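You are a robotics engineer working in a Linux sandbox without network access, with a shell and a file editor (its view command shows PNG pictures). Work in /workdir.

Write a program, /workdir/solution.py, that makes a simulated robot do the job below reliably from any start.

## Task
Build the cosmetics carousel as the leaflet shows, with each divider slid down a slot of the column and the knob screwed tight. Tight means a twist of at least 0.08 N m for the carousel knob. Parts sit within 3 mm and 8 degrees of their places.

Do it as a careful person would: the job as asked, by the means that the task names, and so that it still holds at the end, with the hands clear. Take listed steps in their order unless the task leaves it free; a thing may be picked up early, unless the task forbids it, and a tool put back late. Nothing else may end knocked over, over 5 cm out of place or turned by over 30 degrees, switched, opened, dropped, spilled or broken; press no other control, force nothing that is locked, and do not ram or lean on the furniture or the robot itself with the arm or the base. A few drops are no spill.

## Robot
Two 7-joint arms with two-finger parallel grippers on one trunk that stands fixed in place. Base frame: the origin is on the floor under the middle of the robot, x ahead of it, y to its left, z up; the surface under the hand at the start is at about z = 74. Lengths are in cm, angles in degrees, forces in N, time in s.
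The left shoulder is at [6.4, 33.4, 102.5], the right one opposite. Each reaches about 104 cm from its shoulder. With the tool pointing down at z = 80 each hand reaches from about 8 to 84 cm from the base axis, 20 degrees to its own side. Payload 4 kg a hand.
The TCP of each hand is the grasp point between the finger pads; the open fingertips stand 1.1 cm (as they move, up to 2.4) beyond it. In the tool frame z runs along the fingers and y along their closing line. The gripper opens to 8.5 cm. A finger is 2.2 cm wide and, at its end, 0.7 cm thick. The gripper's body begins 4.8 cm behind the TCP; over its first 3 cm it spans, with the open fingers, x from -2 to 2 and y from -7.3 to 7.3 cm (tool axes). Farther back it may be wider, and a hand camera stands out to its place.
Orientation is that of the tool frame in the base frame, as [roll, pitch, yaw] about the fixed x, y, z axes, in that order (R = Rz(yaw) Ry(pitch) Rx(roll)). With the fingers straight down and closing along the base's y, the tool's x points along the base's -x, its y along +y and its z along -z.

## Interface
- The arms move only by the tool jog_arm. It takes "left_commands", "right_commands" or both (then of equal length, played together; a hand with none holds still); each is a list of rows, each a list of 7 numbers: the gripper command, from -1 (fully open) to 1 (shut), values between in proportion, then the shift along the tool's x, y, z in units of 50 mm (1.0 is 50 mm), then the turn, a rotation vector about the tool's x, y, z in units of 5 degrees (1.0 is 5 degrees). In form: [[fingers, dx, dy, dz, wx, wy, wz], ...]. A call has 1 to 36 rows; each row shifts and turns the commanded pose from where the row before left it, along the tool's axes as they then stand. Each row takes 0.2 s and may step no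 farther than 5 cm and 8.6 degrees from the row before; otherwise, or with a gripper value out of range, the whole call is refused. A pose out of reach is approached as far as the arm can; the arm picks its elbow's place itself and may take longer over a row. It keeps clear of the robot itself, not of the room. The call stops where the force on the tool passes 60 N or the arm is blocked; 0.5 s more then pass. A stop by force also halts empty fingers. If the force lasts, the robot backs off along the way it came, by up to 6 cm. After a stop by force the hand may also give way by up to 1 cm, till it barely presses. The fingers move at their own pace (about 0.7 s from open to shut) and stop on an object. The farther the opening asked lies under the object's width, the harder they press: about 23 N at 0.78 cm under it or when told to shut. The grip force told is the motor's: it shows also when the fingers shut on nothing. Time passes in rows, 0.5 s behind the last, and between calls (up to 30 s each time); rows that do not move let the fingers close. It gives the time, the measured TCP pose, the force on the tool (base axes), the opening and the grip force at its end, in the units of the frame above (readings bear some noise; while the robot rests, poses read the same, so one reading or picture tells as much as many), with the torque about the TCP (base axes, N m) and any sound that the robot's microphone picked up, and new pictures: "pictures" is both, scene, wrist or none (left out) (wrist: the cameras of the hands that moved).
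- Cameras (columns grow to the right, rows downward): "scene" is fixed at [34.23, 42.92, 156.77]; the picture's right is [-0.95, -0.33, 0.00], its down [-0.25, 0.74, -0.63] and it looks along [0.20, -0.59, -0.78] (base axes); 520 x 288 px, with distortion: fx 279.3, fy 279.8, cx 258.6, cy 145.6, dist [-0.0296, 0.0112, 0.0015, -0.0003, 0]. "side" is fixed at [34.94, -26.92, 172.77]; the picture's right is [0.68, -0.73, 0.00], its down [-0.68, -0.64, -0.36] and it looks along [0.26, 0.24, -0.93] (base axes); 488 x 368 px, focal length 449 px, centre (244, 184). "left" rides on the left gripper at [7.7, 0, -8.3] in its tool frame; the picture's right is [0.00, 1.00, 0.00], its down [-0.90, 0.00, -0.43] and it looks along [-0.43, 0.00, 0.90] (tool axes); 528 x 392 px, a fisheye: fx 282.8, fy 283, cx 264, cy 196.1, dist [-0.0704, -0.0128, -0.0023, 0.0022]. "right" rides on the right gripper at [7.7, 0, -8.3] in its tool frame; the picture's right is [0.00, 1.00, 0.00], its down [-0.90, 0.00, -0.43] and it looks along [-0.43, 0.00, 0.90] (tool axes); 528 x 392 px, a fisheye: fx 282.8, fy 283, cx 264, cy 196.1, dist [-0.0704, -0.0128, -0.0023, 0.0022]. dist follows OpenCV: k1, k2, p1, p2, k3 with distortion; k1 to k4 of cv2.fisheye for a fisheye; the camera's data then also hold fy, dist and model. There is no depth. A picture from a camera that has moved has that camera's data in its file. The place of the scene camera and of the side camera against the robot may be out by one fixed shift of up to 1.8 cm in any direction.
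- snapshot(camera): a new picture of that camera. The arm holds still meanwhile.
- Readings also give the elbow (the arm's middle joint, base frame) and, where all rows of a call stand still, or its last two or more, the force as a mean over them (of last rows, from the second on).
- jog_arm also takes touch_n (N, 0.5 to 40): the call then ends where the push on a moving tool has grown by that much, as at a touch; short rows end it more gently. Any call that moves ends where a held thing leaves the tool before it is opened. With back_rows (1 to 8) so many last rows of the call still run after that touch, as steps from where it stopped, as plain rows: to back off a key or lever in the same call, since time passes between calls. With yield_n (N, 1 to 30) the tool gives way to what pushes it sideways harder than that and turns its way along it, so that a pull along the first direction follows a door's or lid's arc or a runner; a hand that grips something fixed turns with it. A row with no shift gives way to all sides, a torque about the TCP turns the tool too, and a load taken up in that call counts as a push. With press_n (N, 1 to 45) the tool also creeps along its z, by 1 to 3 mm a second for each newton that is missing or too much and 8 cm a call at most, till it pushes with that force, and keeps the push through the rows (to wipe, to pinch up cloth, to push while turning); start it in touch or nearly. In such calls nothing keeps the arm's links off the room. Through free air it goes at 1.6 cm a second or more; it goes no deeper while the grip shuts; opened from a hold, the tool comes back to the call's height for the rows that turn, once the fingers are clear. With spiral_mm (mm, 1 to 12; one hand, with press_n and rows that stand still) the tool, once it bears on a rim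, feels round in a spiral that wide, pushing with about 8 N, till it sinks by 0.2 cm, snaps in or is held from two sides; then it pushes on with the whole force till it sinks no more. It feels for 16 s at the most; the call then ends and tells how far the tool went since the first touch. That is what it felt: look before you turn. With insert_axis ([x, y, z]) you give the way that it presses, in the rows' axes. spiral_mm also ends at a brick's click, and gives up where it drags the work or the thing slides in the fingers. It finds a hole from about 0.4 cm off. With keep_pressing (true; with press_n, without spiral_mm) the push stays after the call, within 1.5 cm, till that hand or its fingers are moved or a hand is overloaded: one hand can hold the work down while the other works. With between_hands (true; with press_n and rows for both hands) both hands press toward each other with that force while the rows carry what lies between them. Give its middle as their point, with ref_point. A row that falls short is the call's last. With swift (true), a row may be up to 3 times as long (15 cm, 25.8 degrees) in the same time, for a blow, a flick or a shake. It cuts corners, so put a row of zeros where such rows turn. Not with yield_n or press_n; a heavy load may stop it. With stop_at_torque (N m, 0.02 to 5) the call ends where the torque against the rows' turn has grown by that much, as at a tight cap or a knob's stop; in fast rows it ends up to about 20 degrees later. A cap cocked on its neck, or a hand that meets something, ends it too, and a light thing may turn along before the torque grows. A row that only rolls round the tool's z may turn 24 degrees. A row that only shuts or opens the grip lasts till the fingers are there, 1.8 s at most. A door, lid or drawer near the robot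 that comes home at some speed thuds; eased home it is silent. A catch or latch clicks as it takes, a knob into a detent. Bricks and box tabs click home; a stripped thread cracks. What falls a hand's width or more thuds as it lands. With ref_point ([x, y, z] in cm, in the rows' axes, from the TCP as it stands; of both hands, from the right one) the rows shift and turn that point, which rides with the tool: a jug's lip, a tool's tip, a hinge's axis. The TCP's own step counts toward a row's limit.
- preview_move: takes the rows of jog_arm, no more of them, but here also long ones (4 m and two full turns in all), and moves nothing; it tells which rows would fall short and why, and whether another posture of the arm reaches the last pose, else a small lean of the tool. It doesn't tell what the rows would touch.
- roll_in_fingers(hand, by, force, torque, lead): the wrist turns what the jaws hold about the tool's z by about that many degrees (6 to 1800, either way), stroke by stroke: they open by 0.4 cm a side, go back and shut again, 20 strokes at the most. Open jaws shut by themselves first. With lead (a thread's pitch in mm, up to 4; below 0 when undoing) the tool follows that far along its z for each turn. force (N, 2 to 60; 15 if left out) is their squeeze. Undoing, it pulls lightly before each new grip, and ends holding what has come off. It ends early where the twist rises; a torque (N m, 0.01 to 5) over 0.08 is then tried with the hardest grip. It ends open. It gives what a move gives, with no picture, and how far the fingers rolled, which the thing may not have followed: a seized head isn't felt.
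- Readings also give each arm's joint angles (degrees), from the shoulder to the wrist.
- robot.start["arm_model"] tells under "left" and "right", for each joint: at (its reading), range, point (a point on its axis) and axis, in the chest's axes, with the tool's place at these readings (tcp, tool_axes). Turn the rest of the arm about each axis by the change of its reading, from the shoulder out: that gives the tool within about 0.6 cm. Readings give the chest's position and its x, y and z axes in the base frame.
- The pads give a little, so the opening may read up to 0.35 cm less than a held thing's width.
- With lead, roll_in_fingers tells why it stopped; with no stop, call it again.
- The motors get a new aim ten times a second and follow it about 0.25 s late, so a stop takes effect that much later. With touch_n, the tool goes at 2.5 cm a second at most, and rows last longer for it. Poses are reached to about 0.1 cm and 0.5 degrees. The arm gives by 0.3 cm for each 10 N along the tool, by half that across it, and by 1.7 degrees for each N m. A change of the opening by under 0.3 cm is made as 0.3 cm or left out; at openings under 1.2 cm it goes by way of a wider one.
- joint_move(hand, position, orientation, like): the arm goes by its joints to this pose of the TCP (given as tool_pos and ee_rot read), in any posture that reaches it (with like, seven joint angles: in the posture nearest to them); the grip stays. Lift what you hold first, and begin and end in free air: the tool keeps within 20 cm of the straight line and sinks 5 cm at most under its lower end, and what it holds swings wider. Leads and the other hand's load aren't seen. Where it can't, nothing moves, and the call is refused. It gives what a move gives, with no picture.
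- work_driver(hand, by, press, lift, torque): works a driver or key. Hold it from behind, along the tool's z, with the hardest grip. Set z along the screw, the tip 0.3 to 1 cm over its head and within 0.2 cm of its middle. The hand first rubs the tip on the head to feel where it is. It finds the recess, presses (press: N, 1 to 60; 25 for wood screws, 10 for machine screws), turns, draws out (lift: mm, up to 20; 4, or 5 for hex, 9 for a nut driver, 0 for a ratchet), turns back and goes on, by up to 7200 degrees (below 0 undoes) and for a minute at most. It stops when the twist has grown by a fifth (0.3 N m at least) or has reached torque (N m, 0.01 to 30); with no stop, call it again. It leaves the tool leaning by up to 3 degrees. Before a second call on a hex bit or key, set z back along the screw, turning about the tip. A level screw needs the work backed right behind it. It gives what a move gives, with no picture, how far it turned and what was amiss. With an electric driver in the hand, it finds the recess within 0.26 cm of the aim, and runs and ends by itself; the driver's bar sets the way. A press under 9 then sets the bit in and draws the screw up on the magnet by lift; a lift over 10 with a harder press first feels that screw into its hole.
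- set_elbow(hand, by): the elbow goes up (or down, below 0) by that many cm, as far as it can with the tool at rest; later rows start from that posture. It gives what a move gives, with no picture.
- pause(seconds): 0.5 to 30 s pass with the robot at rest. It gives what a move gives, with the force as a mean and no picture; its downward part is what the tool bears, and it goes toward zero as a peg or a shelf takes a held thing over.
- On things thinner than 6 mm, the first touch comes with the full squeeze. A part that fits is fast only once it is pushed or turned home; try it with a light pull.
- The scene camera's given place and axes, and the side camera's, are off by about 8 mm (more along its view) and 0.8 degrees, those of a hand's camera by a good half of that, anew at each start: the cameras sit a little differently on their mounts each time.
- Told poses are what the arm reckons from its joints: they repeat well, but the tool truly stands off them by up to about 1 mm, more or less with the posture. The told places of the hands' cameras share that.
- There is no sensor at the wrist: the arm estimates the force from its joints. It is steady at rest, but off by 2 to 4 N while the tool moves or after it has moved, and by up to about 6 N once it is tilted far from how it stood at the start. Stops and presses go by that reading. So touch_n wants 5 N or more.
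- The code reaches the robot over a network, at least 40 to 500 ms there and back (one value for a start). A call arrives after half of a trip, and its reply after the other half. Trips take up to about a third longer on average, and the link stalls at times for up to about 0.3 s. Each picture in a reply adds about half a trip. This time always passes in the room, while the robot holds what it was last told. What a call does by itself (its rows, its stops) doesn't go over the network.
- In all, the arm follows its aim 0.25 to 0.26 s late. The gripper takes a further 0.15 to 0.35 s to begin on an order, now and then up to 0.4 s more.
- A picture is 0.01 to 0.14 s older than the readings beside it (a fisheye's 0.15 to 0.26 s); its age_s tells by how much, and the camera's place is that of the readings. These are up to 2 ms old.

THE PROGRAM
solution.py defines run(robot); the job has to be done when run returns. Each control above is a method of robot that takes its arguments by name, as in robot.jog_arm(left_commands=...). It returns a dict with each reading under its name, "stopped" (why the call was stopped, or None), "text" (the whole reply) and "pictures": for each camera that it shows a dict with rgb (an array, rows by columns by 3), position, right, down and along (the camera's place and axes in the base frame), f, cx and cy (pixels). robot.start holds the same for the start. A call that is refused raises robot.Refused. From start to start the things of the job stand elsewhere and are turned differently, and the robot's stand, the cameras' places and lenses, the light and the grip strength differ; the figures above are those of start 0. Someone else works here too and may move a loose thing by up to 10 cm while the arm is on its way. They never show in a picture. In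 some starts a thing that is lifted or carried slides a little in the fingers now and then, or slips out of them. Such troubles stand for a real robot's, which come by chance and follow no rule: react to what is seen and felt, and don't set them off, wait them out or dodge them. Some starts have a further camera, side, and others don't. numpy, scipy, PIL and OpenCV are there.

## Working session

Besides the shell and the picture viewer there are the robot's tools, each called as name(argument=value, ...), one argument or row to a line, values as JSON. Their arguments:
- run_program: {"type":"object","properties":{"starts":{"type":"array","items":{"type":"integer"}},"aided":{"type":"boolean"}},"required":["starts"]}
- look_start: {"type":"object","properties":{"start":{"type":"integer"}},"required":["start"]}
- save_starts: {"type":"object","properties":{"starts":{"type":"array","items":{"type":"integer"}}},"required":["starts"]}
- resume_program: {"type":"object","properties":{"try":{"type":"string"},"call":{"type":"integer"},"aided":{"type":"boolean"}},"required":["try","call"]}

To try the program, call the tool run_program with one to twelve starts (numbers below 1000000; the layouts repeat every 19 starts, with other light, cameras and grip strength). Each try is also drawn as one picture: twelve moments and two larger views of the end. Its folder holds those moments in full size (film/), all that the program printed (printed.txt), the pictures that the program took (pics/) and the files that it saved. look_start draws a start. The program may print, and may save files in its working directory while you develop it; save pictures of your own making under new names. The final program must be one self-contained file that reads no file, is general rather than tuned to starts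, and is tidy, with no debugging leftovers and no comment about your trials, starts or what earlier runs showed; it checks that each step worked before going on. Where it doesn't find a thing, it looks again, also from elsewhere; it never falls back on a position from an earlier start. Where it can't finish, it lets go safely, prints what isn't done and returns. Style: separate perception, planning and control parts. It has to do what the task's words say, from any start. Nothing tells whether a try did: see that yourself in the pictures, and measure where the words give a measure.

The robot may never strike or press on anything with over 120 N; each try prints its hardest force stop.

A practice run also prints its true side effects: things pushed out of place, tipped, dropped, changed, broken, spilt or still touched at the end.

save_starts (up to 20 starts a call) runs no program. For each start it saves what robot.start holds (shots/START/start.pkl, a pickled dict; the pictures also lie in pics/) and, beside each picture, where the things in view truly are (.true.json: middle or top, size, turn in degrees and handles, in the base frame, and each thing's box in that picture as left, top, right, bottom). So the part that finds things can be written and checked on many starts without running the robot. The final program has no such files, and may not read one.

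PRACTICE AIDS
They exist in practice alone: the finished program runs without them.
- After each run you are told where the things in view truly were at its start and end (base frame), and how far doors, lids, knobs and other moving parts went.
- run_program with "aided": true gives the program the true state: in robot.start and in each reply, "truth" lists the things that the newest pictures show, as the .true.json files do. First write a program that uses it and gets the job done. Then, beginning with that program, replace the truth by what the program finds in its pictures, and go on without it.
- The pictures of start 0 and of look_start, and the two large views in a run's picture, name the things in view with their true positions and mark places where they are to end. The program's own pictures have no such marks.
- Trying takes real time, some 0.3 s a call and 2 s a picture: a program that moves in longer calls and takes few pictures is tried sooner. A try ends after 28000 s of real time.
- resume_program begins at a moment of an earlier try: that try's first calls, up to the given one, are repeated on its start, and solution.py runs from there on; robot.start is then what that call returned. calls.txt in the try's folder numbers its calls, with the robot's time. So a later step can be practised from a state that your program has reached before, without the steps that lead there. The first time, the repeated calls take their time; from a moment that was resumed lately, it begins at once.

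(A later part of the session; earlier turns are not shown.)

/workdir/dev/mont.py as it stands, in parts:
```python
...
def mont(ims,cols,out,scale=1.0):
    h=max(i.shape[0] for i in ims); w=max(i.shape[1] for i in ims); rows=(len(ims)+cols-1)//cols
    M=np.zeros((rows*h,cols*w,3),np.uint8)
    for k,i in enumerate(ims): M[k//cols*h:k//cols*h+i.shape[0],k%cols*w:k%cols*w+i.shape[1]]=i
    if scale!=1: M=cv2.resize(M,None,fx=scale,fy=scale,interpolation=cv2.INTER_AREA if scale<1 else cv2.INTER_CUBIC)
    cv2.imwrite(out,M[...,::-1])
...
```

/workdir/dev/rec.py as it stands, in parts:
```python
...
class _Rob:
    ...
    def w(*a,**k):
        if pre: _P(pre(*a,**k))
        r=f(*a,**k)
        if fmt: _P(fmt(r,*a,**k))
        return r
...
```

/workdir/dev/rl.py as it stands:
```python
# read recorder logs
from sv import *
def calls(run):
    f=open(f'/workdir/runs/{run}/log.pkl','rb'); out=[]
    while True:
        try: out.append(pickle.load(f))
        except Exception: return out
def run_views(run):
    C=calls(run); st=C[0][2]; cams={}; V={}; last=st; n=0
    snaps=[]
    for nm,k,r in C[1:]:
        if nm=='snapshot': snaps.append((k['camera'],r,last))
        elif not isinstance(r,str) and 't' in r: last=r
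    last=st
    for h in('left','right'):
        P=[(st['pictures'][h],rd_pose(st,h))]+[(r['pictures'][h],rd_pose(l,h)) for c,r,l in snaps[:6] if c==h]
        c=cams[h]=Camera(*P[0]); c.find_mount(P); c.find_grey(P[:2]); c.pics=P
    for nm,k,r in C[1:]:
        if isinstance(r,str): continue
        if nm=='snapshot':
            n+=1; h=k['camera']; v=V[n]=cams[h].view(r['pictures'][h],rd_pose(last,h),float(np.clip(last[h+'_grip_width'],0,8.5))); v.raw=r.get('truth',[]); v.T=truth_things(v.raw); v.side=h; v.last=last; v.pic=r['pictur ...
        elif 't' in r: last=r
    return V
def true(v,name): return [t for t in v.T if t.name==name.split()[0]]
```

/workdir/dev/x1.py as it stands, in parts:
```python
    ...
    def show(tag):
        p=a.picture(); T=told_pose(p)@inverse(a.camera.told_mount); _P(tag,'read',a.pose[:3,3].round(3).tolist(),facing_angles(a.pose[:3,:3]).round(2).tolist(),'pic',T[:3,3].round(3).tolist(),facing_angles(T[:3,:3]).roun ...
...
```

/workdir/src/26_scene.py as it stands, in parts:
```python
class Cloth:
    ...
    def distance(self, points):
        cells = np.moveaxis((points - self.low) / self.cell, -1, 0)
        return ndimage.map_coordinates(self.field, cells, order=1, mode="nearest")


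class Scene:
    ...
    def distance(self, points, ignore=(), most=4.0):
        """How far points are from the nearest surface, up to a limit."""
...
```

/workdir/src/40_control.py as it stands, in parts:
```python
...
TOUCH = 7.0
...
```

run_program(
  starts=[19,20,21,22,24,25,28,29],
  aided=true,
)

```text
start 19: the program ran to its end; ended at 199 s after 117 calls; force stops 0; side effects: none; picture: runs/010_start19/film.png
truly, at the start (base frame, cm): thrust bearing middle [64.5, 24.5, 75.9], turned 90.0 degrees; large carousel dish middle [60.5, 10.5, 76.0], turned 90.0 degrees; slotted column middle [41.8, -4.6, 75.8], turned 22.0 degrees; pink divider middle [54.6, -25.0, 79.3], turned -180.0 degrees; pink divider middle [54.6, -31.0, 79.3], turned -180.0 degrees; pink divider middle [54.6, -37.0, 79.3], turned -180.0 degrees; pink divider middle [54.6, -43.0, 79.3], turned -180.0 degrees; small carousel dish middle [67.5, -27.5, 75.6], turned 90.0 degrees; carousel washer middle [66.5, -37.5, 75.9], turned 90.0 degrees; carousel knob middle [72.0, -18.0, 76.4], turned 110.0 degrees; carousel foot middle [59.0, -10.0, 81.9], turned 90.0 degrees; carousel parts board middle [61.5, -10.0, 75.3], turned -90.0 degrees; carousel leaflet middle [87.4, -8.8, 87.3], turned -91.0 degrees
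truly, at the end (base frame, cm): thrust bearing middle [36.1, 10.5, 76.0], turned 105.0 degrees; large carousel dish middle [36.1, 10.5, 77.6], turned -4.0 degrees; slotted column middle [36.0, 10.6, 81.4], turned -180.0 degrees; pink divider middle [54.6, -25.0, 79.3], turned -180.0 degrees; pink divider middle [38.9, -22.5, 78.4], turned -165.0 degrees; pink divider middle [54.6, -37.0, 79.3], turned -180.0 degrees; pink divider middle [54.6, -43.0, 79.3], turned -180.0 degrees; small carousel dish middle [67.5, -27.5, 75.6], turned 90.0 degrees; carousel washer middle [66.5, -37.5, 75.9], turned 90.0 degrees; carousel knob middle [72.0, -18.0, 76.4], turned 110.0 degrees; blue t-shirt middle [58.3, -70.5, 77.2], its own corners (two of the hem, then the upper outer ends) [[50.4, -71.0, 74.1], [57.6, -70.2, 74.1], [63.3, -80.4, 74.1], [52.8, -62.9, 74.1]], the middle of its top edge [66.7, -72.8, 74.5], 21% lying open
Not done: divider 1, divider 2, divider 3, divider 4, small dish, washer, knob (gave up on the divider 1: the right arm fell short of a pose).

start 20: the program ran to its end; ended at 592 s after 248 calls; force stops 0; side effects: none; picture: runs/010_start20/film.png
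truly, at the start (base frame, cm): thrust bearing middle [69.5, 39.5, 75.9], turned 90.0 degrees; large carousel dish middle [65.5, 25.5, 76.0], turned 90.0 degrees; slotted column middle [62.5, 37.0, 79.4], turned -2.0 degrees; pink divider middle [59.6, -10.0, 79.3], turned -180.0 degrees; pink divider middle [59.6, -16.0, 79.3], turned -180.0 degrees; pink divider middle [59.6, -22.0, 79.3], turned -180.0 degrees; pink divider middle [59.6, -28.0, 79.3], turned -180.0 degrees; small carousel dish middle [72.5, -12.5, 75.6], turned 90.0 degrees; carousel washer middle [71.5, -22.5, 75.9], turned 90.0 degrees; carousel knob middle [48.0, -36.9, 75.5], turned 111.0 degrees; carousel foot middle [64.0, 5.0, 81.9], turned 90.0 degrees; carousel parts board middle [66.5, 5.0, 75.3], turned -90.0 degrees
truly, at the end (base frame, cm): thrust bearing middle [44.1, 0.0, 76.0], turned 22.0 degrees; large carousel dish middle [44.1, 0.0, 77.6], turned 56.0 degrees; slotted column middle [44.1, 0.0, 81.4], turned 1.0 degrees; pink divider middle [48.5, 0.0, 81.3], turned 1.0 degrees; pink divider middle [44.1, -4.4, 81.3], turned -90.0 degrees; pink divider middle [39.7, -0.1, 81.3], turned -179.0 degrees; pink divider middle [44.0, 4.3, 81.3], turned 92.0 degrees; small carousel dish middle [44.1, -0.1, 86.6], turned 134.0 degrees; carousel washer middle [44.1, -0.1, 86.5], turned 118.0 degrees; carousel knob middle [44.1, 0.0, 88.3], turned 163.0 degrees; blue t-shirt middle [63.3, -55.5, 77.2], its own corners (two of the hem, then the upper outer ends) [[55.4, -56.0, 74.1], [62.6, -55.2, 74.1], [68.3, -65.4, 74.1], [57.8, -47.9, 74.1]], the middle of its top edge [71.7, -57.8, 74.5], 21% lying open
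The carousel is built and its knob is tight.

start 21: the program ran to its end; ended at 396 s after 247 calls; force stops 0; side effects: none; picture: runs/010_start21/film.png
truly, at the start (base frame, cm): thrust bearing middle [69.5, 34.5, 75.9], turned 90.0 degrees; large carousel dish middle [65.5, 20.5, 76.0], turned 90.0 degrees; slotted column middle [77.4, 28.0, 79.4], turned 161.0 degrees; pink divider middle [59.6, -15.0, 79.3], turned 180.0 degrees; pink divider middle [59.6, -21.0, 79.3], turned 180.0 degrees; pink divider middle [59.6, -27.0, 79.3], turned 180.0 degrees; pink divider middle [59.6, -33.0, 79.3], turned 180.0 degrees; small carousel dish middle [72.5, -17.5, 75.6], turned 90.0 degrees; carousel washer middle [71.5, -27.5, 75.9], turned 90.0 degrees; carousel knob middle [55.9, -42.9, 75.5], turned 175.0 degrees; carousel foot middle [64.0, 0.0, 81.9], turned 90.0 degrees; carousel parts board middle [66.5, 0.0, 75.3], turned -90.0 degrees
truly, at the end (base frame, cm): thrust bearing middle [44.1, 0.0, 76.0], turned 16.0 degrees; large carousel dish middle [44.1, 0.0, 77.6], turned 60.0 degrees; slotted column middle [44.0, -0.1, 81.4], turned 178.0 degrees; pink divider middle [39.7, 0.0, 81.3], turned 180.0 degrees; pink divider middle [44.0, -24.1, 78.4], turned -165.0 degrees; pink divider middle [59.6, -27.0, 79.3], turned 180.0 degrees; pink divider middle [59.6, -33.0, 79.3], turned 180.0 degrees; small carousel dish middle [72.5, -17.5, 75.6], turned 90.0 degrees; carousel washer middle [71.5, -27.5, 75.9], turned 90.0 degrees; carousel knob middle [55.9, -42.9, 75.5], turned 175.0 degrees; blue t-shirt middle [63.3, -60.6, 77.2], its own corners (two of the hem, then the upper outer ends) [[55.4, -61.0, 74.1], [62.6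, -60.2, 74.1], [68.2, -70.4, 74.1], [57.8, -52.9, 74.1]], the middle of its top edge [71.7, -62.9, 74.5], 21% lying open
Not done: divider 2, divider 3, divider 4, small dish, washer, knob (gave up on the divider 2: the divider 2 didn't go in).

start 22: the program ran to its end; ended at 273 s after 167 calls; force stops 0; side effects: none; picture: runs/010_start22/film.png
truly, at the start (base frame, cm): thrust bearing middle [64.5, 34.5, 75.9], turned 90.0 degrees; large carousel dish middle [60.5, 20.5, 76.0], turned 90.0 degrees; slotted column middle [72.4, 29.1, 79.4], turned -15.0 degrees; pink divider middle [54.6, -15.0, 79.3], turned -180.0 degrees; pink divider middle [54.6, -21.0, 79.3], turned -180.0 degrees; pink divider middle [54.6, -27.0, 79.3], turned -180.0 degrees; pink divider middle [54.6, -33.0, 79.3], turned -180.0 degrees; small carousel dish middle [71.2, -15.3, 75.6], turned 74.0 degrees; carousel washer middle [66.5, -27.5, 75.9], turned 90.0 degrees; carousel knob middle [77.6, -26.9, 75.5], turned -119.0 degrees; carousel foot middle [59.0, 0.0, 81.9], turned 90.0 degrees; carousel parts board middle [61.5, 0.0, 75.3], turned -90.0 degrees
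truly, at the end (base frame, cm): thrust bearing middle [39.1, -0.1, 76.0], turned -113.0 degrees; large carousel dish middle [39.2, 0.0, 77.6], turned 48.0 degrees; slotted column middle [39.2, 0.1, 81.4], turned -85.0 degrees; pink divider middle [54.6, -15.0, 79.3], turned -180.0 degrees; pink divider middle [40.3, 24.1, 78.4], turned 165.0 degrees; pink divider middle [54.6, -27.0, 79.3], turned -180.0 degrees; pink divider middle [54.6, -33.0, 79.3], turned -180.0 degrees; small carousel dish middle [71.2, -15.3, 75.6], turned 74.0 degrees; carousel washer middle [66.5, -27.5, 75.9], turned 90.0 degrees; carousel knob middle [77.6, -26.9, 75.5], turned -119.0 degrees; blue t-shirt middle [58.3, -60.5, 77.2], its own corners (two of the hem, then the upper outer ends) [[50.4, -61.0, 74.1], [57.6, -60.2, 74.1], [63.3, -70.4, 74.1], [52.8, -52.9, 74.1]], the middle of its top edge [66.7, -62.8, 74.5], 21% lying open
Not done: divider 1, divider 2, divider 3, divider 4, small dish, washer, knob (gave up on the divider 1: the divider 1 didn't go in).

start 24: the program ran to its end; ended at 313 s after 148 calls; force stops 0; side effects: none; picture: runs/010_start24/film.png
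truly, at the start (base frame, cm): thrust bearing middle [64.5, 34.5, 75.9], turned 90.0 degrees; large carousel dish middle [48.2, 43.4, 75.7], turned 116.0 degrees; slotted column middle [73.0, 24.7, 79.4], turned 36.0 degrees; pink divider middle [54.6, -15.0, 79.3], turned -180.0 degrees; pink divider middle [54.6, -21.0, 79.3], turned -180.0 degrees; pink divider middle [54.6, -27.0, 79.3], turned -180.0 degrees; pink divider middle [54.6, -33.0, 79.3], turned -180.0 degrees; small carousel dish middle [72.6, -38.8, 75.6], turned -1.0 degrees; carousel washer middle [66.5, -27.5, 75.9], turned 90.0 degrees; carousel knob middle [40.5, -33.5, 75.4], turned 32.0 degrees; carousel foot middle [59.0, 0.0, 81.9], turned 90.0 degrees; carousel parts board middle [61.5, 0.0, 75.3], turned -90.0 degrees; carousel leaflet middle [88.2, 0.6, 87.3], turned -94.0 degrees
truly, at the end (base frame, cm): thrust bearing middle [40.5, 7.8, 76.0], turned 138.0 degrees; large carousel dish middle [40.5, 7.8, 77.6], turned 79.0 degrees; slotted column middle [40.5, 7.8, 81.4], turned -122.0 degrees; pink divider middle [54.6, -15.0, 79.3], turned -180.0 degrees; pink divider middle [54.6, -21.0, 79.3], turned -180.0 degrees; pink divider middle [35.0, -21.3, 78.4], turned -153.0 degrees; pink divider middle [54.6, -33.0, 79.3], turned -180.0 degrees; small carousel dish middle [72.6, -38.8, 75.6], turned -1.0 degrees; carousel washer middle [66.5, -27.5, 75.9], turned 90.0 degrees; carousel knob middle [40.5, -33.5, 75.4], turned 32.0 degrees; blue t-shirt middle [58.3, -60.5, 77.2], its own corners (two of the hem, then the upper outer ends) [[50.4, -61.0, 74.1], [57.6, -60.2, 74.1], [63.3, -70.4, 74.1], [52.8, -52.9, 74.1]], the middle of its top edge [66.7, -62.8, 74.5], 21%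 lying open
Not done: divider 1, divider 2, divider 3, divider 4, small dish, washer, knob (gave up on the divider 1: the carousel isn't where it was).

start 25: the program ran to its end; ended at 276 s after 154 calls; force stops 0; side effects: none; picture: runs/010_start25/film.png
truly, at the start (base frame, cm): thrust bearing middle [74.5, 34.5, 75.9], turned 90.0 degrees; large carousel dish middle [60.6, 19.3, 76.0], turned 109.0 degrees; slotted column middle [54.9, 37.6, 78.5], turned -20.0 degrees; pink divider middle [64.6, -15.0, 79.3], turned -180.0 degrees; pink divider middle [64.6, -21.0, 79.3], turned -180.0 degrees; pink divider middle [64.6, -27.0, 79.3], turned -180.0 degrees; pink divider middle [64.6, -33.0, 79.3], turned -180.0 degrees; small carousel dish middle [77.5, -17.5, 75.6], turned 90.0 degrees; carousel washer middle [76.5, -27.5, 75.9], turned 90.0 degrees; carousel knob middle [61.5, -38.6, 76.4], turned -67.0 degrees; carousel foot middle [69.0, 0.0, 81.9], turned 90.0 degrees; carousel parts board middle [71.5, 0.0, 75.3], turned -90.0 degrees
truly, at the end (base frame, cm): thrust bearing middle [46.2, 0.0, 76.0], turned -140.0 degrees; large carousel dish middle [46.2, 0.0, 77.6], turned 89.0 degrees; slotted column middle [46.2, 0.0, 81.4], turned 6.0 degrees; pink divider middle [64.6, -15.0, 79.3], turned -180.0 degrees; pink divider middle [64.6, -21.0, 79.3], turned -180.0 degrees; pink divider middle [64.6, -27.0, 79.3], turned -180.0 degrees; pink divider middle [48.9, -24.1, 78.4], turned -165.0 degrees; small carousel dish middle [77.5, -17.5, 75.6], turned 90.0 degrees; carousel washer middle [76.5, -27.5, 75.9], turned 90.0 degrees; carousel knob middle [61.5, -38.6, 76.4], turned -67.0 degrees
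Not done: divider 1, divider 2, divider 3, divider 4, small dish, washer, knob (gave up on the divider 1: the divider 1 didn't go in).

start 28: the program ran to its end; ended at 326 s after 164 calls; force stops 0; side effects: none; picture: runs/010_start28/film.png
truly, at the start (base frame, cm): thrust bearing middle [74.5, 24.5, 75.9], turned 90.0 degrees; large carousel dish middle [60.8, 8.6, 76.0], turned -85.0 degrees; slotted column middle [60.8, 26.3, 79.4], turned 63.0 degrees; pink divider middle [64.6, -25.0, 79.3], turned -180.0 degrees; pink divider middle [64.6, -31.0, 79.3], turned -180.0 degrees; pink divider middle [64.6, -37.0, 79.3], turned -180.0 degrees; pink divider middle [64.6, -43.0, 79.3], turned -180.0 degrees; small carousel dish middle [77.5, -27.5, 75.6], turned 90.0 degrees; carousel washer middle [76.5, -37.5, 75.9], turned 90.0 degrees; carousel knob middle [51.1, -46.6, 75.5], turned 89.0 degrees; carousel foot middle [69.0, -10.0, 81.9], turned 90.0 degrees
truly, at the end (base frame, cm): thrust bearing middle [40.2, -1.5, 76.0], turned -136.0 degrees; large carousel dish middle [40.1, -1.5, 77.6], turned -113.0 degrees; slotted column middle [40.2, -1.4, 81.4], turned -4.0 degrees; pink divider middle [64.6, -25.0, 79.3], turned -180.0 degrees; pink divider middle [49.2, -22.4, 78.4], turned -165.0 degrees; pink divider middle [64.6, -37.0, 79.3], turned -180.0 degrees; pink divider middle [64.6, -43.0, 79.3], turned -180.0 degrees; small carousel dish middle [77.5, -27.5, 75.6], turned 90.0 degrees; carousel washer middle [76.5, -37.5, 75.9], turned 90.0 degrees; carousel knob middle [51.1, -46.6, 75.5], turned 89.0 degrees
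Not done: divider 1, divider 2, divider 3, divider 4, small dish, washer, knob (gave up on the divider 1: the divider 1 didn't go in).

start 29: the program ran to its end; ended at 276 s after 130 calls; force stops 0; side effects: none; picture: runs/010_start29/film.png
truly, at the start (base frame, cm): thrust bearing middle [64.5, 24.5, 75.9], turned 90.0 degrees; large carousel dish middle [48.8, 22.9, 76.0], turned -123.0 degrees; slotted column middle [78.3, 9.5, 78.6], turned 90.0 degrees; pink divider middle [54.6, -25.0, 79.3], turned -180.0 degrees; pink divider middle [54.6, -31.0, 79.3], turned -180.0 degrees; pink divider middle [54.6, -37.0, 79.3], turned -180.0 degrees; pink divider middle [54.6, -43.0, 79.3], turned -180.0 degrees; small carousel dish middle [56.5, -52.2, 75.3], turned -122.0 degrees; carousel washer middle [66.5, -37.5, 75.9], turned 90.0 degrees; carousel knob middle [74.5, -19.4, 76.4], turned -19.0 degrees; carousel foot middle [59.0, -10.0, 81.9], turned 90.0 degrees; carousel parts board middle [61.5, -10.0, 75.3], turned -90.0 degrees
truly, at the end (base frame, cm): thrust bearing middle [39.1, 0.0, 76.0], turned 76.0 degrees; large carousel dish middle [39.0, 0.0, 77.6], turned -156.0 degrees; slotted column middle [46.0, 12.2, 75.8], turned 88.0 degrees; pink divider middle [54.6, -25.0, 79.3], turned -180.0 degrees; pink divider middle [54.6, -31.0, 79.3], turned -180.0 degrees; pink divider middle [54.6, -37.0, 79.3], turned -180.0 degrees; pink divider middle [54.6, -43.0, 79.3], turned -180.0 degrees; small carousel dish middle [56.5, -52.2, 75.3], turned -122.0 degrees; carousel washer middle [66.5, -37.5, 75.9], turned 90.0 degrees; carousel knob middle [74.5, -19.4, 76.4], turned -19.0 degrees; blue t-shirt middle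 [58.3, -70.5, 77.2], its own corners (two of the hem, then the upper outer ends) [[50.4, -71.0, 74.1], [57.6, -70.2, 74.1], [63.3, -80.4, 74.1], [52.8, -62.9, 74.1]], the middle of its top edge [66.7, -72.8, 74.5], 21% lying open
Not done: column, divider 1, divider 2, divider 3, divider 4, small dish, washer, knob (gave up on the column: there is no room or reach to grip the column).
```

```bash
cd /workdir; for s in 19 20 21 22 24 25 28 29; do echo "--$s"; grep -E '=====|TROUBLE|CRASH|END' runs/010_start$s/out.txt | sed -E 's/ +/ /g; s/ c[0-9]+//; s/=====//; s/TROUBLE/!/' | tr '\n' ';' | cut -c1-900; echo; done; cat > dev/w.sh <<'E'
# w.sh run from-pattern lines [filter] : condensed log from a pattern on
grep -v '^ *[0-9.]* c[0-9]*  s ' runs/$1/out.txt | sed -n "/$2/,\$p" | grep -vE "${4:-NOTHING}" | head -${3:-60} | sed -E 's/^ *[0-9.]+ //; s/ +/ /g; s/\[ /[/g; s/ \]/]/g; s/, /,/g; s/the force on the tool changed by as much as was asked.*/TOUCH/; s/\{.touch_n.: 7.0\}/T/; s/\. jog_ //' | cut -c1-${5:-190}
E
sh dev/w.sh 010_start22 '===== divider 1' 48
```

```text
--19
 11.5  foot real 101; 44.8  bearing real 251; 86.7  large dish real 313; 121.7  column real 364; 160.0  divider 1 real 418; 179.1 ! the right arm fell short of a pose; 179.9 ! the right arm fell short of a pose; 180.6 ! the right arm fell short of a pose; 181.4 ! the right arm fell short of a pose; 182.2 ! the right arm fell short of a pose; 198.6 END real 470;

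--20
 11.9  foot real 107; 45.1  bearing real 256; 87.5  large dish real 317; 120.5  column real 367; 154.8  divider 1 real 418; 190.9  divider 2 real 467; 223.4  divider 3 real 532; 256.8  divider 4 real 608; 313.4  small dish real 758; 348.0  washer real 840; 377.4  knob real 909; 591.6 END real 1515;

--21
 11.8  foot real 97; 44.6  bearing real 261; 60.9 ! the bearing slipped out of the fingers; 116.2  large dish real 380; 139.1 ! the large dish didn't go in; 160.6  column real 453; 195.6  divider 1 real 512; 220.5 ! the divider 1 didn't go in; 241.7 ! the divider 1 doesn't sit right; 277.5 ! the divider 1 didn't go in; 287.1 ! the divider 1 didn't go in; 305.9  divider 2 real 739; 328.0 ! the divider 2 didn't go in; 339.8 ! the divider 2 didn't go in; 351.7 ! the divider 2 didn't go in; 363.5 ! the divider 2 didn't go in; 375.3 ! the divider 2 didn't go in; 396.4 END real 957;

--22
 11.5  foot real 101; 43.7  bearing real 276; 92.0  large dish real 358; 125.1  column real 413; 157.8  divider 1 real 471; 192.9 ! the divider 1 doesn't sit right; 192.9 ! there is no room or reach to grip the divider 1; 228.1 ! the divider 1 didn't go in; 241.5 ! the divider 1 didn't go in; 252.9 ! the divider 1 didn't go in; 272.8 END real 662;

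--24
 14.1  foot real 123; 55.5  bearing real 291; 100.9  large dish real 356; 144.2  column real 410; 189.1  divider 1 real 479; 221.2 ! the divider 1 didn't go in; 235.8 ! the divider 1 didn't go in; 260.0 ! the divider 1 didn't go in; 271.5 ! the carousel isn't where it was; 282.3 ! the carousel isn't where it was; 312.6 END real 764;

--25
 12.3  foot real 103; 46.0  bearing real 279; 91.9  large dish real 357; 125.8  column real 410; 157.8  divider 1 real 465; 180.7 ! the carousel isn't where it was; 201.2 ! the divider 1 didn't go in; 232.9 ! the divider 1 didn't go in; 242.8 ! the divider 1 didn't go in; 254.6 ! the divider 1 didn't go in; 276.4 END real 701;

--28
 12.1  foot real 107; 47.9  bearing real 265; 95.0  large dish real 335; 128.2  column real 382; 159.4  divider 1 real 431; 194.3 ! the divider 1 didn't go in; 226.0 ! the divider 1 didn't go in; 246.8 ! the divider 1 didn't go in; 274.5 ! the divider 1 didn't go in; 306.2 ! the divider 1 didn't go in; 326.0 END real 896;

--29
 14.3  foot real 116; 53.7  bearing real 317; 100.7  large dish real 394; 140.7  column real 453; 179.8 ! the carousel isn't where it was; 204.7 ! the column isn't where it was; 221.3 ! there is no room or reach to grip the column; 246.1 ! there is no room or reach to grip the column; 267.3 ! there is no room or reach to grip the column; 275.9 END real 634;

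c91 ===== divider 1 real 471
c91 plan divider 1 right [55.13 -20.95 83.83] [0.1 -0. 0.] final=True
c92 l 15 [32.07,47.97,101.98] F [0.7,0.8,-0.2] w 5.77 j [-29 1 1 110 0 68 30] 
c93 r 11 [55.19,-25.94,94.84] F [0.3,-0.5,0.4] w 2.64 j [-11 34 -32 84 19 68 -23] 
c94 look #33 [55.19 -25.94 94.84] [0.2 -0.1 -0.1]
c95 r 5 [55.16,-20.96,88.86] F [0.8,0.4,0.0] w 2.64 j [-5 39 -31 87 22 60 -32] 
c96 look #34 [55.16 -20.96 88.86] [-0.1 0.2 0.2]
c96 id 0.58 divider 1 [54.56 -20.97 79.3] tilt0.2 az-72 yaw-0.1 TRUE [54.6,-21.0,79.3] y-180.0 t0
c96 plan divider 1 right [55.06 -20.97 83.8] [-0.1 -0. 0.] final=True
c97 r 5 [55.01,-21.0,85.79] F [0.2,0.1,1.4] w 2.64 j [-4 41 -30 89 23 56 -33] 
c98 r 7 T [55.13,-20.91,83.86] F [0.5,0.0,0.6] w 2.64 j [-4 43 -29 90 24 53 -34] 
c98 lower left 0.06 err [0.07 0.06 0.06]
c99 r 1 [55.14,-20.92,83.87] F [0.7,-0.2,0.7] w 0.4 j [-4 43 -29 90 24 53 -34] 
c100 r 6 [55.06,-21.03,87.27] F [1.1,0.3,-0.2] w 0.4 j [-4 40 -30 88 22 58 -32] 
c101 r 15 [30.75,-7.6,98.16] F [1.5,0.2,-0.3] w 0.4 j [12 14 -41 107 11 63 -57] 
c102 look #35 [30.75 -7.6 98.16] [-0.1 0.3 0.2]
c103 r 5 [35.42,-0.07,98.24] F [1.0,-1.6,-1.6] w 0.4 j [22 26 -38 91 17 69 -64] 
c104 look #36 [35.42 -0.07 98.24] [-0.1 -0.1 0.]
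c104 hand 0.51 [-0.58 -0.01 4.55] d[-0.08 -0.01 0.05] rot[0.1 -0. 0.1] world [34.83 -0.06 93.69] TRUE [34.9,-0.1,93.7] y180.0 t0
c104 id 0.40 column [39.11 0. 81.55] tilt0.1 az-110 yaw89.5 TRUE [39.1,0.0,81.4] y-91.0 t0
c104 aim end [35.29 0.04 86.15] [-0.5 0. -0.1] rise 8.90
c105 r 6 [35.3,0.12,95.6] F [0.9,0.2,0.1] w 0.4 j [23 28 -37 94 18 64 -65] 
c106 r 11 T [35.29,-0.0,93.83] F [1.6,0.4,-0.8] w 0.4 j [23 29 -38 96 20 62 -67] 
c106 lower left -0.02 err [0. -0.04 -0.02]
c107 look #37 [35.29 -0. 93.83] [-0.4 -0. -0.3]
c107 hand 0.54 [-0.45 -0.01 4.49] d[0.13 -0. -0.06] rot[0.1 0.8 -0.5] world [34.84 -0.01 89.34] TRUE [34.8,0.0,89.3] y180.0 t0
c108 r 19 T [35.33,-0.09,86.15] F [1.7,-0.2,0.3] w 0.4 j [26 35 -33 102 24 50 -71] 
c108 lower left -0.00 err [0.04 -0.13 -0.]
c109 r 1 [35.33,-0.09,86.16] F [1.7,-0.5,0.7] w 2.6 j [26 35 -33 102 24 50 -71] 
c110 r 6 [35.32,-0.05,91.11] F [1.3,0.3,0.1] w 2.6 j [25 31 -35 98 21 58 -68] 
c111 look #38 [35.32 -0.05 91.11] [-0.9 0. -0.3]
c112 r 5 [35.21,-5.11,97.2] F [1.6,-0.2,-0.5] w 2.6 j [15 22 -40 99 16 65 -60] 
c113 look #39 [35.21 -5.11 97.2] [-0.9 0. -0.3]
c113 id 0.35 divider 1 [34.89 -0.09 81.43] tilt0.4 az-39 yaw-1.2 TRUE [34.8,-0.1,81.3] y179.0 t0
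c113 id 0.35 divider 1 [34.89 -0.1 81.43] tilt0.4 az-37 yaw-1.2 TRUE [34.8,-0.1,81.3] y179.0 t0
c113 id 0.61 divider 1 [36.27 -0.31 81.34] tilt2.2 az82 yaw-1.2 TRUE [34.8,-0.1,81.3] y179.0 t0
c113 TROUBLE the divider 1 doesn't sit right
c113 plan divider 1 None
c113 TROUBLE there is no room or reach to grip the divider 1
c113 HUNT divider 1
c114 r 11 [36.29,8.66,99.98] F [1.2,0.4,0.5] w 8.53 j [28 39 -51 73 30 81 -16] 
c115 look #40 [36.29 8.66 99.98] [60.1 -0. -0.1]
c116 r 16 [31.95,-48.0,101.85] F [0.9,0.5,-0.9] w 8.53 j [-52 2 -22 110 1 68 30] 
c117 l 14 [26.24,-0.32,99.98] F [-0.6,-0.4,-0.1] w 8.53 j [24 20 -47 98 16 68 -15] 
c118 look #41 [26.24 -0.32 99.98] [-60. 0.1 0.3]
c119 l 7 [36.25,-9.35,95.01] F [0.1,0.6,-0.6] w 8.53 j [32 39 -39 78 24 72 -13] 
c120 look #42 [36.25 -9.35 95.01] [-60. -0. -0.3]
c120 id 0.40 divider 1 [34.85 -0.1 81.33] tilt0.1 az-167 yaw-1.1 TRUE [34.8,-0.1,81.3] y179.0 t0
```

```bash
cd /workdir; for s in 21 25 28; do echo "-- $s"; sh dev/w.sh 010_start$s '===== divider 1' 26 'look #| . jog_ . [0-9]+  \[|plan' 200; done
```

```text
-- 21
c114 ===== divider 1 real 512
c119 id 0.59 divider 1 [59.61 -14.96 79.39] tilt0.3 az-111 yaw-0.0 TRUE [59.6,-15.0,79.3] y180.0 t0
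c121 r 8 T [60.11,-14.93,83.92] F [0.1,-0.1,1.4] w 2.55 j [8 48 -20 75 18 59 -31] 
c121 lower left 0.03 err [-0. 0.03 0.03]
c127 hand 0.58 [-0.55 0. 4.51] d[-0.05 0. 0.02] rot[-0.1 -0.1 -0.] world [39.62 0.01 93.72] TRUE [39.7,0.0,93.7] y-180.0 t0
c127 id 0.35 column [44.06 0.08 81.4] tilt0.2 az-113 yaw-179.9 TRUE [44.1,0.1,81.4] y-180.0 t0
c127 aim end [40.2 0.07 85.97] [0. 0.1 0.1] rise 8.90
c129 r 10 T [40.24,0.14,93.63] F [0.8,-0.5,-0.9] w 0.39 j [28 31 -25 89 14 63 -56] 
c129 lower left -0.04 err [0.04 0.07 -0.04]
c130 hand 0.54 [-0.19 -0.01 4.89] d[0.37 -0.01 0.38] rot[0.2 5.3 -0.2] world [40.06 0.15 88.74] TRUE [39.8,0.1,89.1] y180.0 t0
c130 TROUBLE the divider 1 didn't go in
c136 hand 0.67 [-0.61 -0. 4.66] d[-0.43 0.01 -0.24] rot[-0.2 -5. 0.1] world [39.35 0.08 93.97] TRUE [39.5,0.1,94.1] y180.0 t5
c136 id 0.35 column [44.05 0.11 81.31] tilt0.1 az164 yaw-179.9 TRUE [44.1,0.1,81.4] y-180.0 t0
c136 aim end [40.27 0.09 86.02] [0.1 -0.1 0.1] rise 8.90
c138 r 10 T [40.29,0.1,93.76] F [-0.2,0.1,0.9] w 0.39 j [28 31 -24 89 14 64 -56] 
c138 lower left 0.04 err [0.02 0.01 0.04]
c139 hand 0.48 [-0.39 0. 4.63] d[0.22 0. -0.02] rot[-0.1 1.9 -0.] world [39.88 0.09 89.13] TRUE [39.8,0.1,89.2] y180.0 t0
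c140 r 19 T [40.26,0.1,86.04] F [-0.9,-0.6,0.8] w 0.39 j [29 37 -24 96 18 51 -59] 
c140 lower left 0.02 err [-0.01 0.01 0.02]
c145 id 0.39 divider 1 [39.73 0.19 81.28] tilt0.8 az-95 yaw0.3 TRUE [39.8,0.1,81.3] y-180.0 t0
c145 id 0.39 divider 1 [39.73 0.19 81.28] tilt0.8 az-95 yaw0.3 TRUE [39.8,0.1,81.3] y-180.0 t0
c145 id 0.58 divider 1 [40.29 0.2 81.39] tilt1.0 az-103 yaw0.5 TRUE [39.8,0.1,81.3] y-180.0 t0
c145 TROUBLE the divider 1 doesn't sit right
c149 id 0.36 divider 1 [39.86 0.17 81.3] tilt0.4 az-55 yaw0.5 TRUE [39.8,0.1,81.3] y-180.0 t0
c149 id 0.37 divider 1 [39.87 0.17 81.28] tilt0.8 az-22 yaw0.5 TRUE [39.8,0.1,81.3] y-180.0 t0
c149 id 0.37 divider 1 [40.12 0.04 81.28] tilt1.4 az82 yaw0.4 TRUE [39.8,0.1,81.3] y-180.0 t0
-- 25
c91 ===== divider 1 real 465
c96 id 0.60 divider 1 [64.6 -32.91 79.31] tilt0.3 az-128 yaw-0.1 TRUE [64.6,-33.0,79.3] y-180.0 t0
c98 r 8 T [65.07,-32.93,83.82] F [1.2,1.2,1.8] w 2.65 j [-14 53 -29 69 25 64 -17] 
c98 lower left 0.01 err [-0.03 -0.02 0.01]
c104 hand 0.44 [-0.27 -0.02 4.23] d[0.23 -0.02 -0.27] rot[-0. 0.8 0.1] world [42.09 -0.08 94.01] TRUE [42.0,-0.1,93.7] y-180.0 t1
c104 id 0.03 column [47.24 -0.65 81.44] tilt3.0 az-82 yaw-168.8 TRUE [46.1,-0.1,81.4] y1.0 t0
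c104 id 0.00 None TRUE [46.1,-0.1,81.4] y1.0 t0
c104 TROUBLE the carousel isn't where it was
c108 hand 0.43 [-0.21 -0.02 4.98] d[0.07 -0. 0.74] rot[0.1 1.4 -0.1] world [41.88 0.06 93.04] TRUE [41.7,0.0,92.9] y180.0 t0
c108 id 0.37 column [46.13 0.02 81.47] tilt0.1 az-170 yaw-179.4 TRUE [46.1,-0.1,81.4] y1.0 t0
c108 aim end [42.12 -0.03 86.49] [0.7 -2.1 -0.1] rise 8.90
c110 r 10 T [42.15,-0.03,95.56] F [0.6,1.2,0.0] w 0.41 j [20 35 -35 83 19 71 -57] stopped in row 5 (right hand): TOUCH
c111 r 9 T [42.11,-0.03,95.54] F [0.2,1.0,0.0] w 0.41 j [20 34 -35 83 19 70 -57] stopped in row 4 (right hand): TOUCH
c111 lower left 1.35 err [-0.01 0. 1.35]
c112 r 3 {'press_n': 8,'spiral_mm': 3,'insert_axis': [0.03141075907812829,-1.2240642527361345e-16,0.9995065603657313]} [42.35,-0.27,87.53] F [0.0,0.1,1.0] w 0.41 j [22 39 -32 90 21 58 -58] TEXT t: 201
c113 hand 0.43 [-2.17 -0.08 4.89] d[-1.97 -0.07 -0.09] rot[-0.4 -25.6 -2.3] world [40.02 -0.18 82.71] TRUE [41.8,-0.3,82.4] y-179.0 t1
c113 TROUBLE the divider 1 didn't go in
c119 hand 0.53 [-0.7 -0.01 4.97] d[1.47 0.07 0.09] rot[0.5 21.2 2.] world [41.64 -0.21 94.22] TRUE [42.0,-0.3,94.2] y178.0 t24
c119 id 0.36 column [46.01 -0.08 81.12] tilt0.2 az102 yaw-175.0 TRUE [46.1,-0.1,81.4] y6.0 t0
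c119 aim end [42.13 -0.42 86.17] [4.7 2.2 -0.2] rise 8.90
c121 r 10 T [42.09,-0.37,95.29] F [-0.5,-0.7,0.8] w 0.41 j [22 31 -34 88 21 65 -55] stopped in row 5 (right hand): TOUCH
c122 r 9 T [42.12,-0.32,95.29] F [-0.6,-0.9,1.2] w 0.41 j [22 32 -33 88 21 65 -55] stopped in row 4 (right hand): TOUCH
c122 lower left 1.42 err [-0.01 0.1 1.42]
c123 r 3 {'press_n': 8,'spiral_mm': 3,'insert_axis': [-0.04710645070964266,-0.0034867763556885624,0.9988837893830219]} [41.95,-0.22,95.19] F [-0.3,-1.7,7.9] w 0.41 j [24 31 -31 88 20 64 -56] TEXT t: 2
c123 TROUBLE the divider 1 didn't go in
c128 hand 0.49 [-0.2 -0.02 4.57] d[0.5 -0.01 -0.41] rot[-0.3 3. 0.5] world [42.11 -0.41 94.26] TRUE [42.0,-0.5,93.7] y-175.0 t4
-- 28
c92 ===== divider 1 real 431
c97 id 0.60 divider 1 [64.51 -31.01 79.13] tilt0.1 az139 yaw-0.2 TRUE [64.6,-31.0,79.3] y-180.0 t0
c99 r 7 T [65.08,-31.01,83.61] F [-1.6,1.7,-0.6] w 2.64 j [-8 51 -20 70 18 62 -14] 
c99 lower left -0.02 err [0.07 -0. -0.02]
c105 hand 0.55 [-0.33 -0.02 3.83] d[0.17 -0.02 -0.67] rot[0.2 -1. -0.1] world [35.87 -1.57 94.41] TRUE [35.7,-1.5,93.9] y-180.0 t0
c105 id 0.36 column [40. -1.55 81.33] tilt0.2 az-5 yaw89.7 TRUE [40.0,-1.5,81.4] y0.0 t0
c105 aim end [35.86 -1.53 85.21] [-0.4 1. -0.2] rise 8.90
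c107 r 11 T [35.78,-1.5,94.7] F [-2.1,-0.1,0.0] w 0.41 j [26 26 -31 97 16 61 -62] stopped in row 4 (right hand): TOUCH
c107 lower left 1.79 err [-0.08 0.03 1.79]
c108 r 3 {'press_n': 8,'spiral_mm': 3,'insert_axis': [-0.01919744239968967,-0.006979973736313125,0.9997913473180047]} [36.02,-1.42,86.62] F [-1.9,0.5,1.0] w 0.41 j [28 32 -27 104 20 48 -66] TEXT t: 19
c109 hand 0.43 [-0.69 0.06 3.68] d[-0.37 0.07 -0.15] rot[-1.1 -17.7 0.9] world [35.41 -1.47 82.93] TRUE [35.6,-1.4,82.2] y180.0 t1
c109 TROUBLE the divider 1 didn't go in
c116 hand 0.46 [-0.76 -0. 4.01] d[-0.07 -0.06 0.33] rot[1.1 12.4 -0.8] world [37.16 -1.43 93.46] TRUE [37.5,-1.4,93.2] y-180.0 t18
c116 id 0.43 column [40.11 -1.46 81.2] tilt0.3 az112 yaw89.8 TRUE [40.1,-1.4,81.4] y0.0 t0
c116 aim end [36.02 -1.44 85.32] [-0.2 6.3 -0.] rise 8.90
c118 r 10 T [35.92,-1.44,94.44] F [-3.9,0.6,0.9] w 0.41 j [28 24 -30 101 20 57 -66] stopped in row 5 (right hand): TOUCH
c119 r 9 T [35.93,-1.42,94.44] F [-4.6,0.6,0.4] w 0.41 j [28 24 -30 101 20 57 -66] stopped in row 3 (right hand): TOUCH
c119 lower left 1.42 err [-0.09 0.02 1.42]
c120 r 3 {'press_n': 8,'spiral_mm': 3,'insert_axis': [-0.10279253678724681,-0.0017360830423535758,0.9947013020985308]} [35.79,-1.55,94.33] F [-2.2,0.4,5.2] w 0.41 j [29 22 -28 102 20 55 -67] TEXT t: 2
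c120 TROUBLE the divider 1 didn't go in
c125 hand 0.53 [-0.35 -0.01 3.72] d[0.41 -0.01 -0.29] rot[0.1 4.7 -0.2] world [36.2 -1.49 94.04] TRUE [36.1,-1.4,93.4] y180.0 t6
c125 id 0.28 column [40.17 -1.34 81.41] tilt1.7 az-111 yaw88.9 TRUE [40.1,-1.4,81.4] y0.0 t0
c125 aim end [36.01 -1.26 85.19] [-1.3 1.6 -0.2] rise 8.90
c127 r 11 T [35.94,-1.22,94.57] F [-0.9,0.8,-0.8] w 0.41 j [28 25 -28 97 15 60 -62] stopped in row 4 (right hand): TOUCH
c127 lower left 1.68 err [-0.07 0.04 1.68]
c128 r 3 {'press_n': 8,'spiral_mm': 3,'insert_axis': [-0.026176948307873153,-0.005234169597385907,0.9996436219202885]} [36.04,-1.26,86.66] F [2.2,-0.5,0.5] w 0.41 j [30 32 -25 104 19 48 -66] TEXT t: 2
```

```bash
cd /workdir; cat > dev/t12.py <<'E'
from rl import *
ims=[]
def held_views(V,name):
    return [i for i,v in V.items() if v.last[v.side+'_grip_force']>5 and any(t.distance(v.tool[:3,3])<1.5 for t in true(v,name))]
if __name__=='__main__':
  for run,ks in(('010_start28',(0,1,2)),('010_start25',(0,1)),('010_start21',(2,))):
    V=run_views(run); idx=held_views(V,'divider')
    for k in ks:
        v=V[idx[k]]; t=min(true(v,'divider'),key=lambda t:t.distance(v.tool[:3,3])); c=true(v,'column')[0]
        ims.append(show(v,np.zeros((0,3)),520,r=190,c=(264,190),gamma=.8,txt=f'{run} {idx[k]}'))
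  mont(ims,3,'v/a.png',1)
E
python3 dev/t12.py
```

```text
(no output)
```

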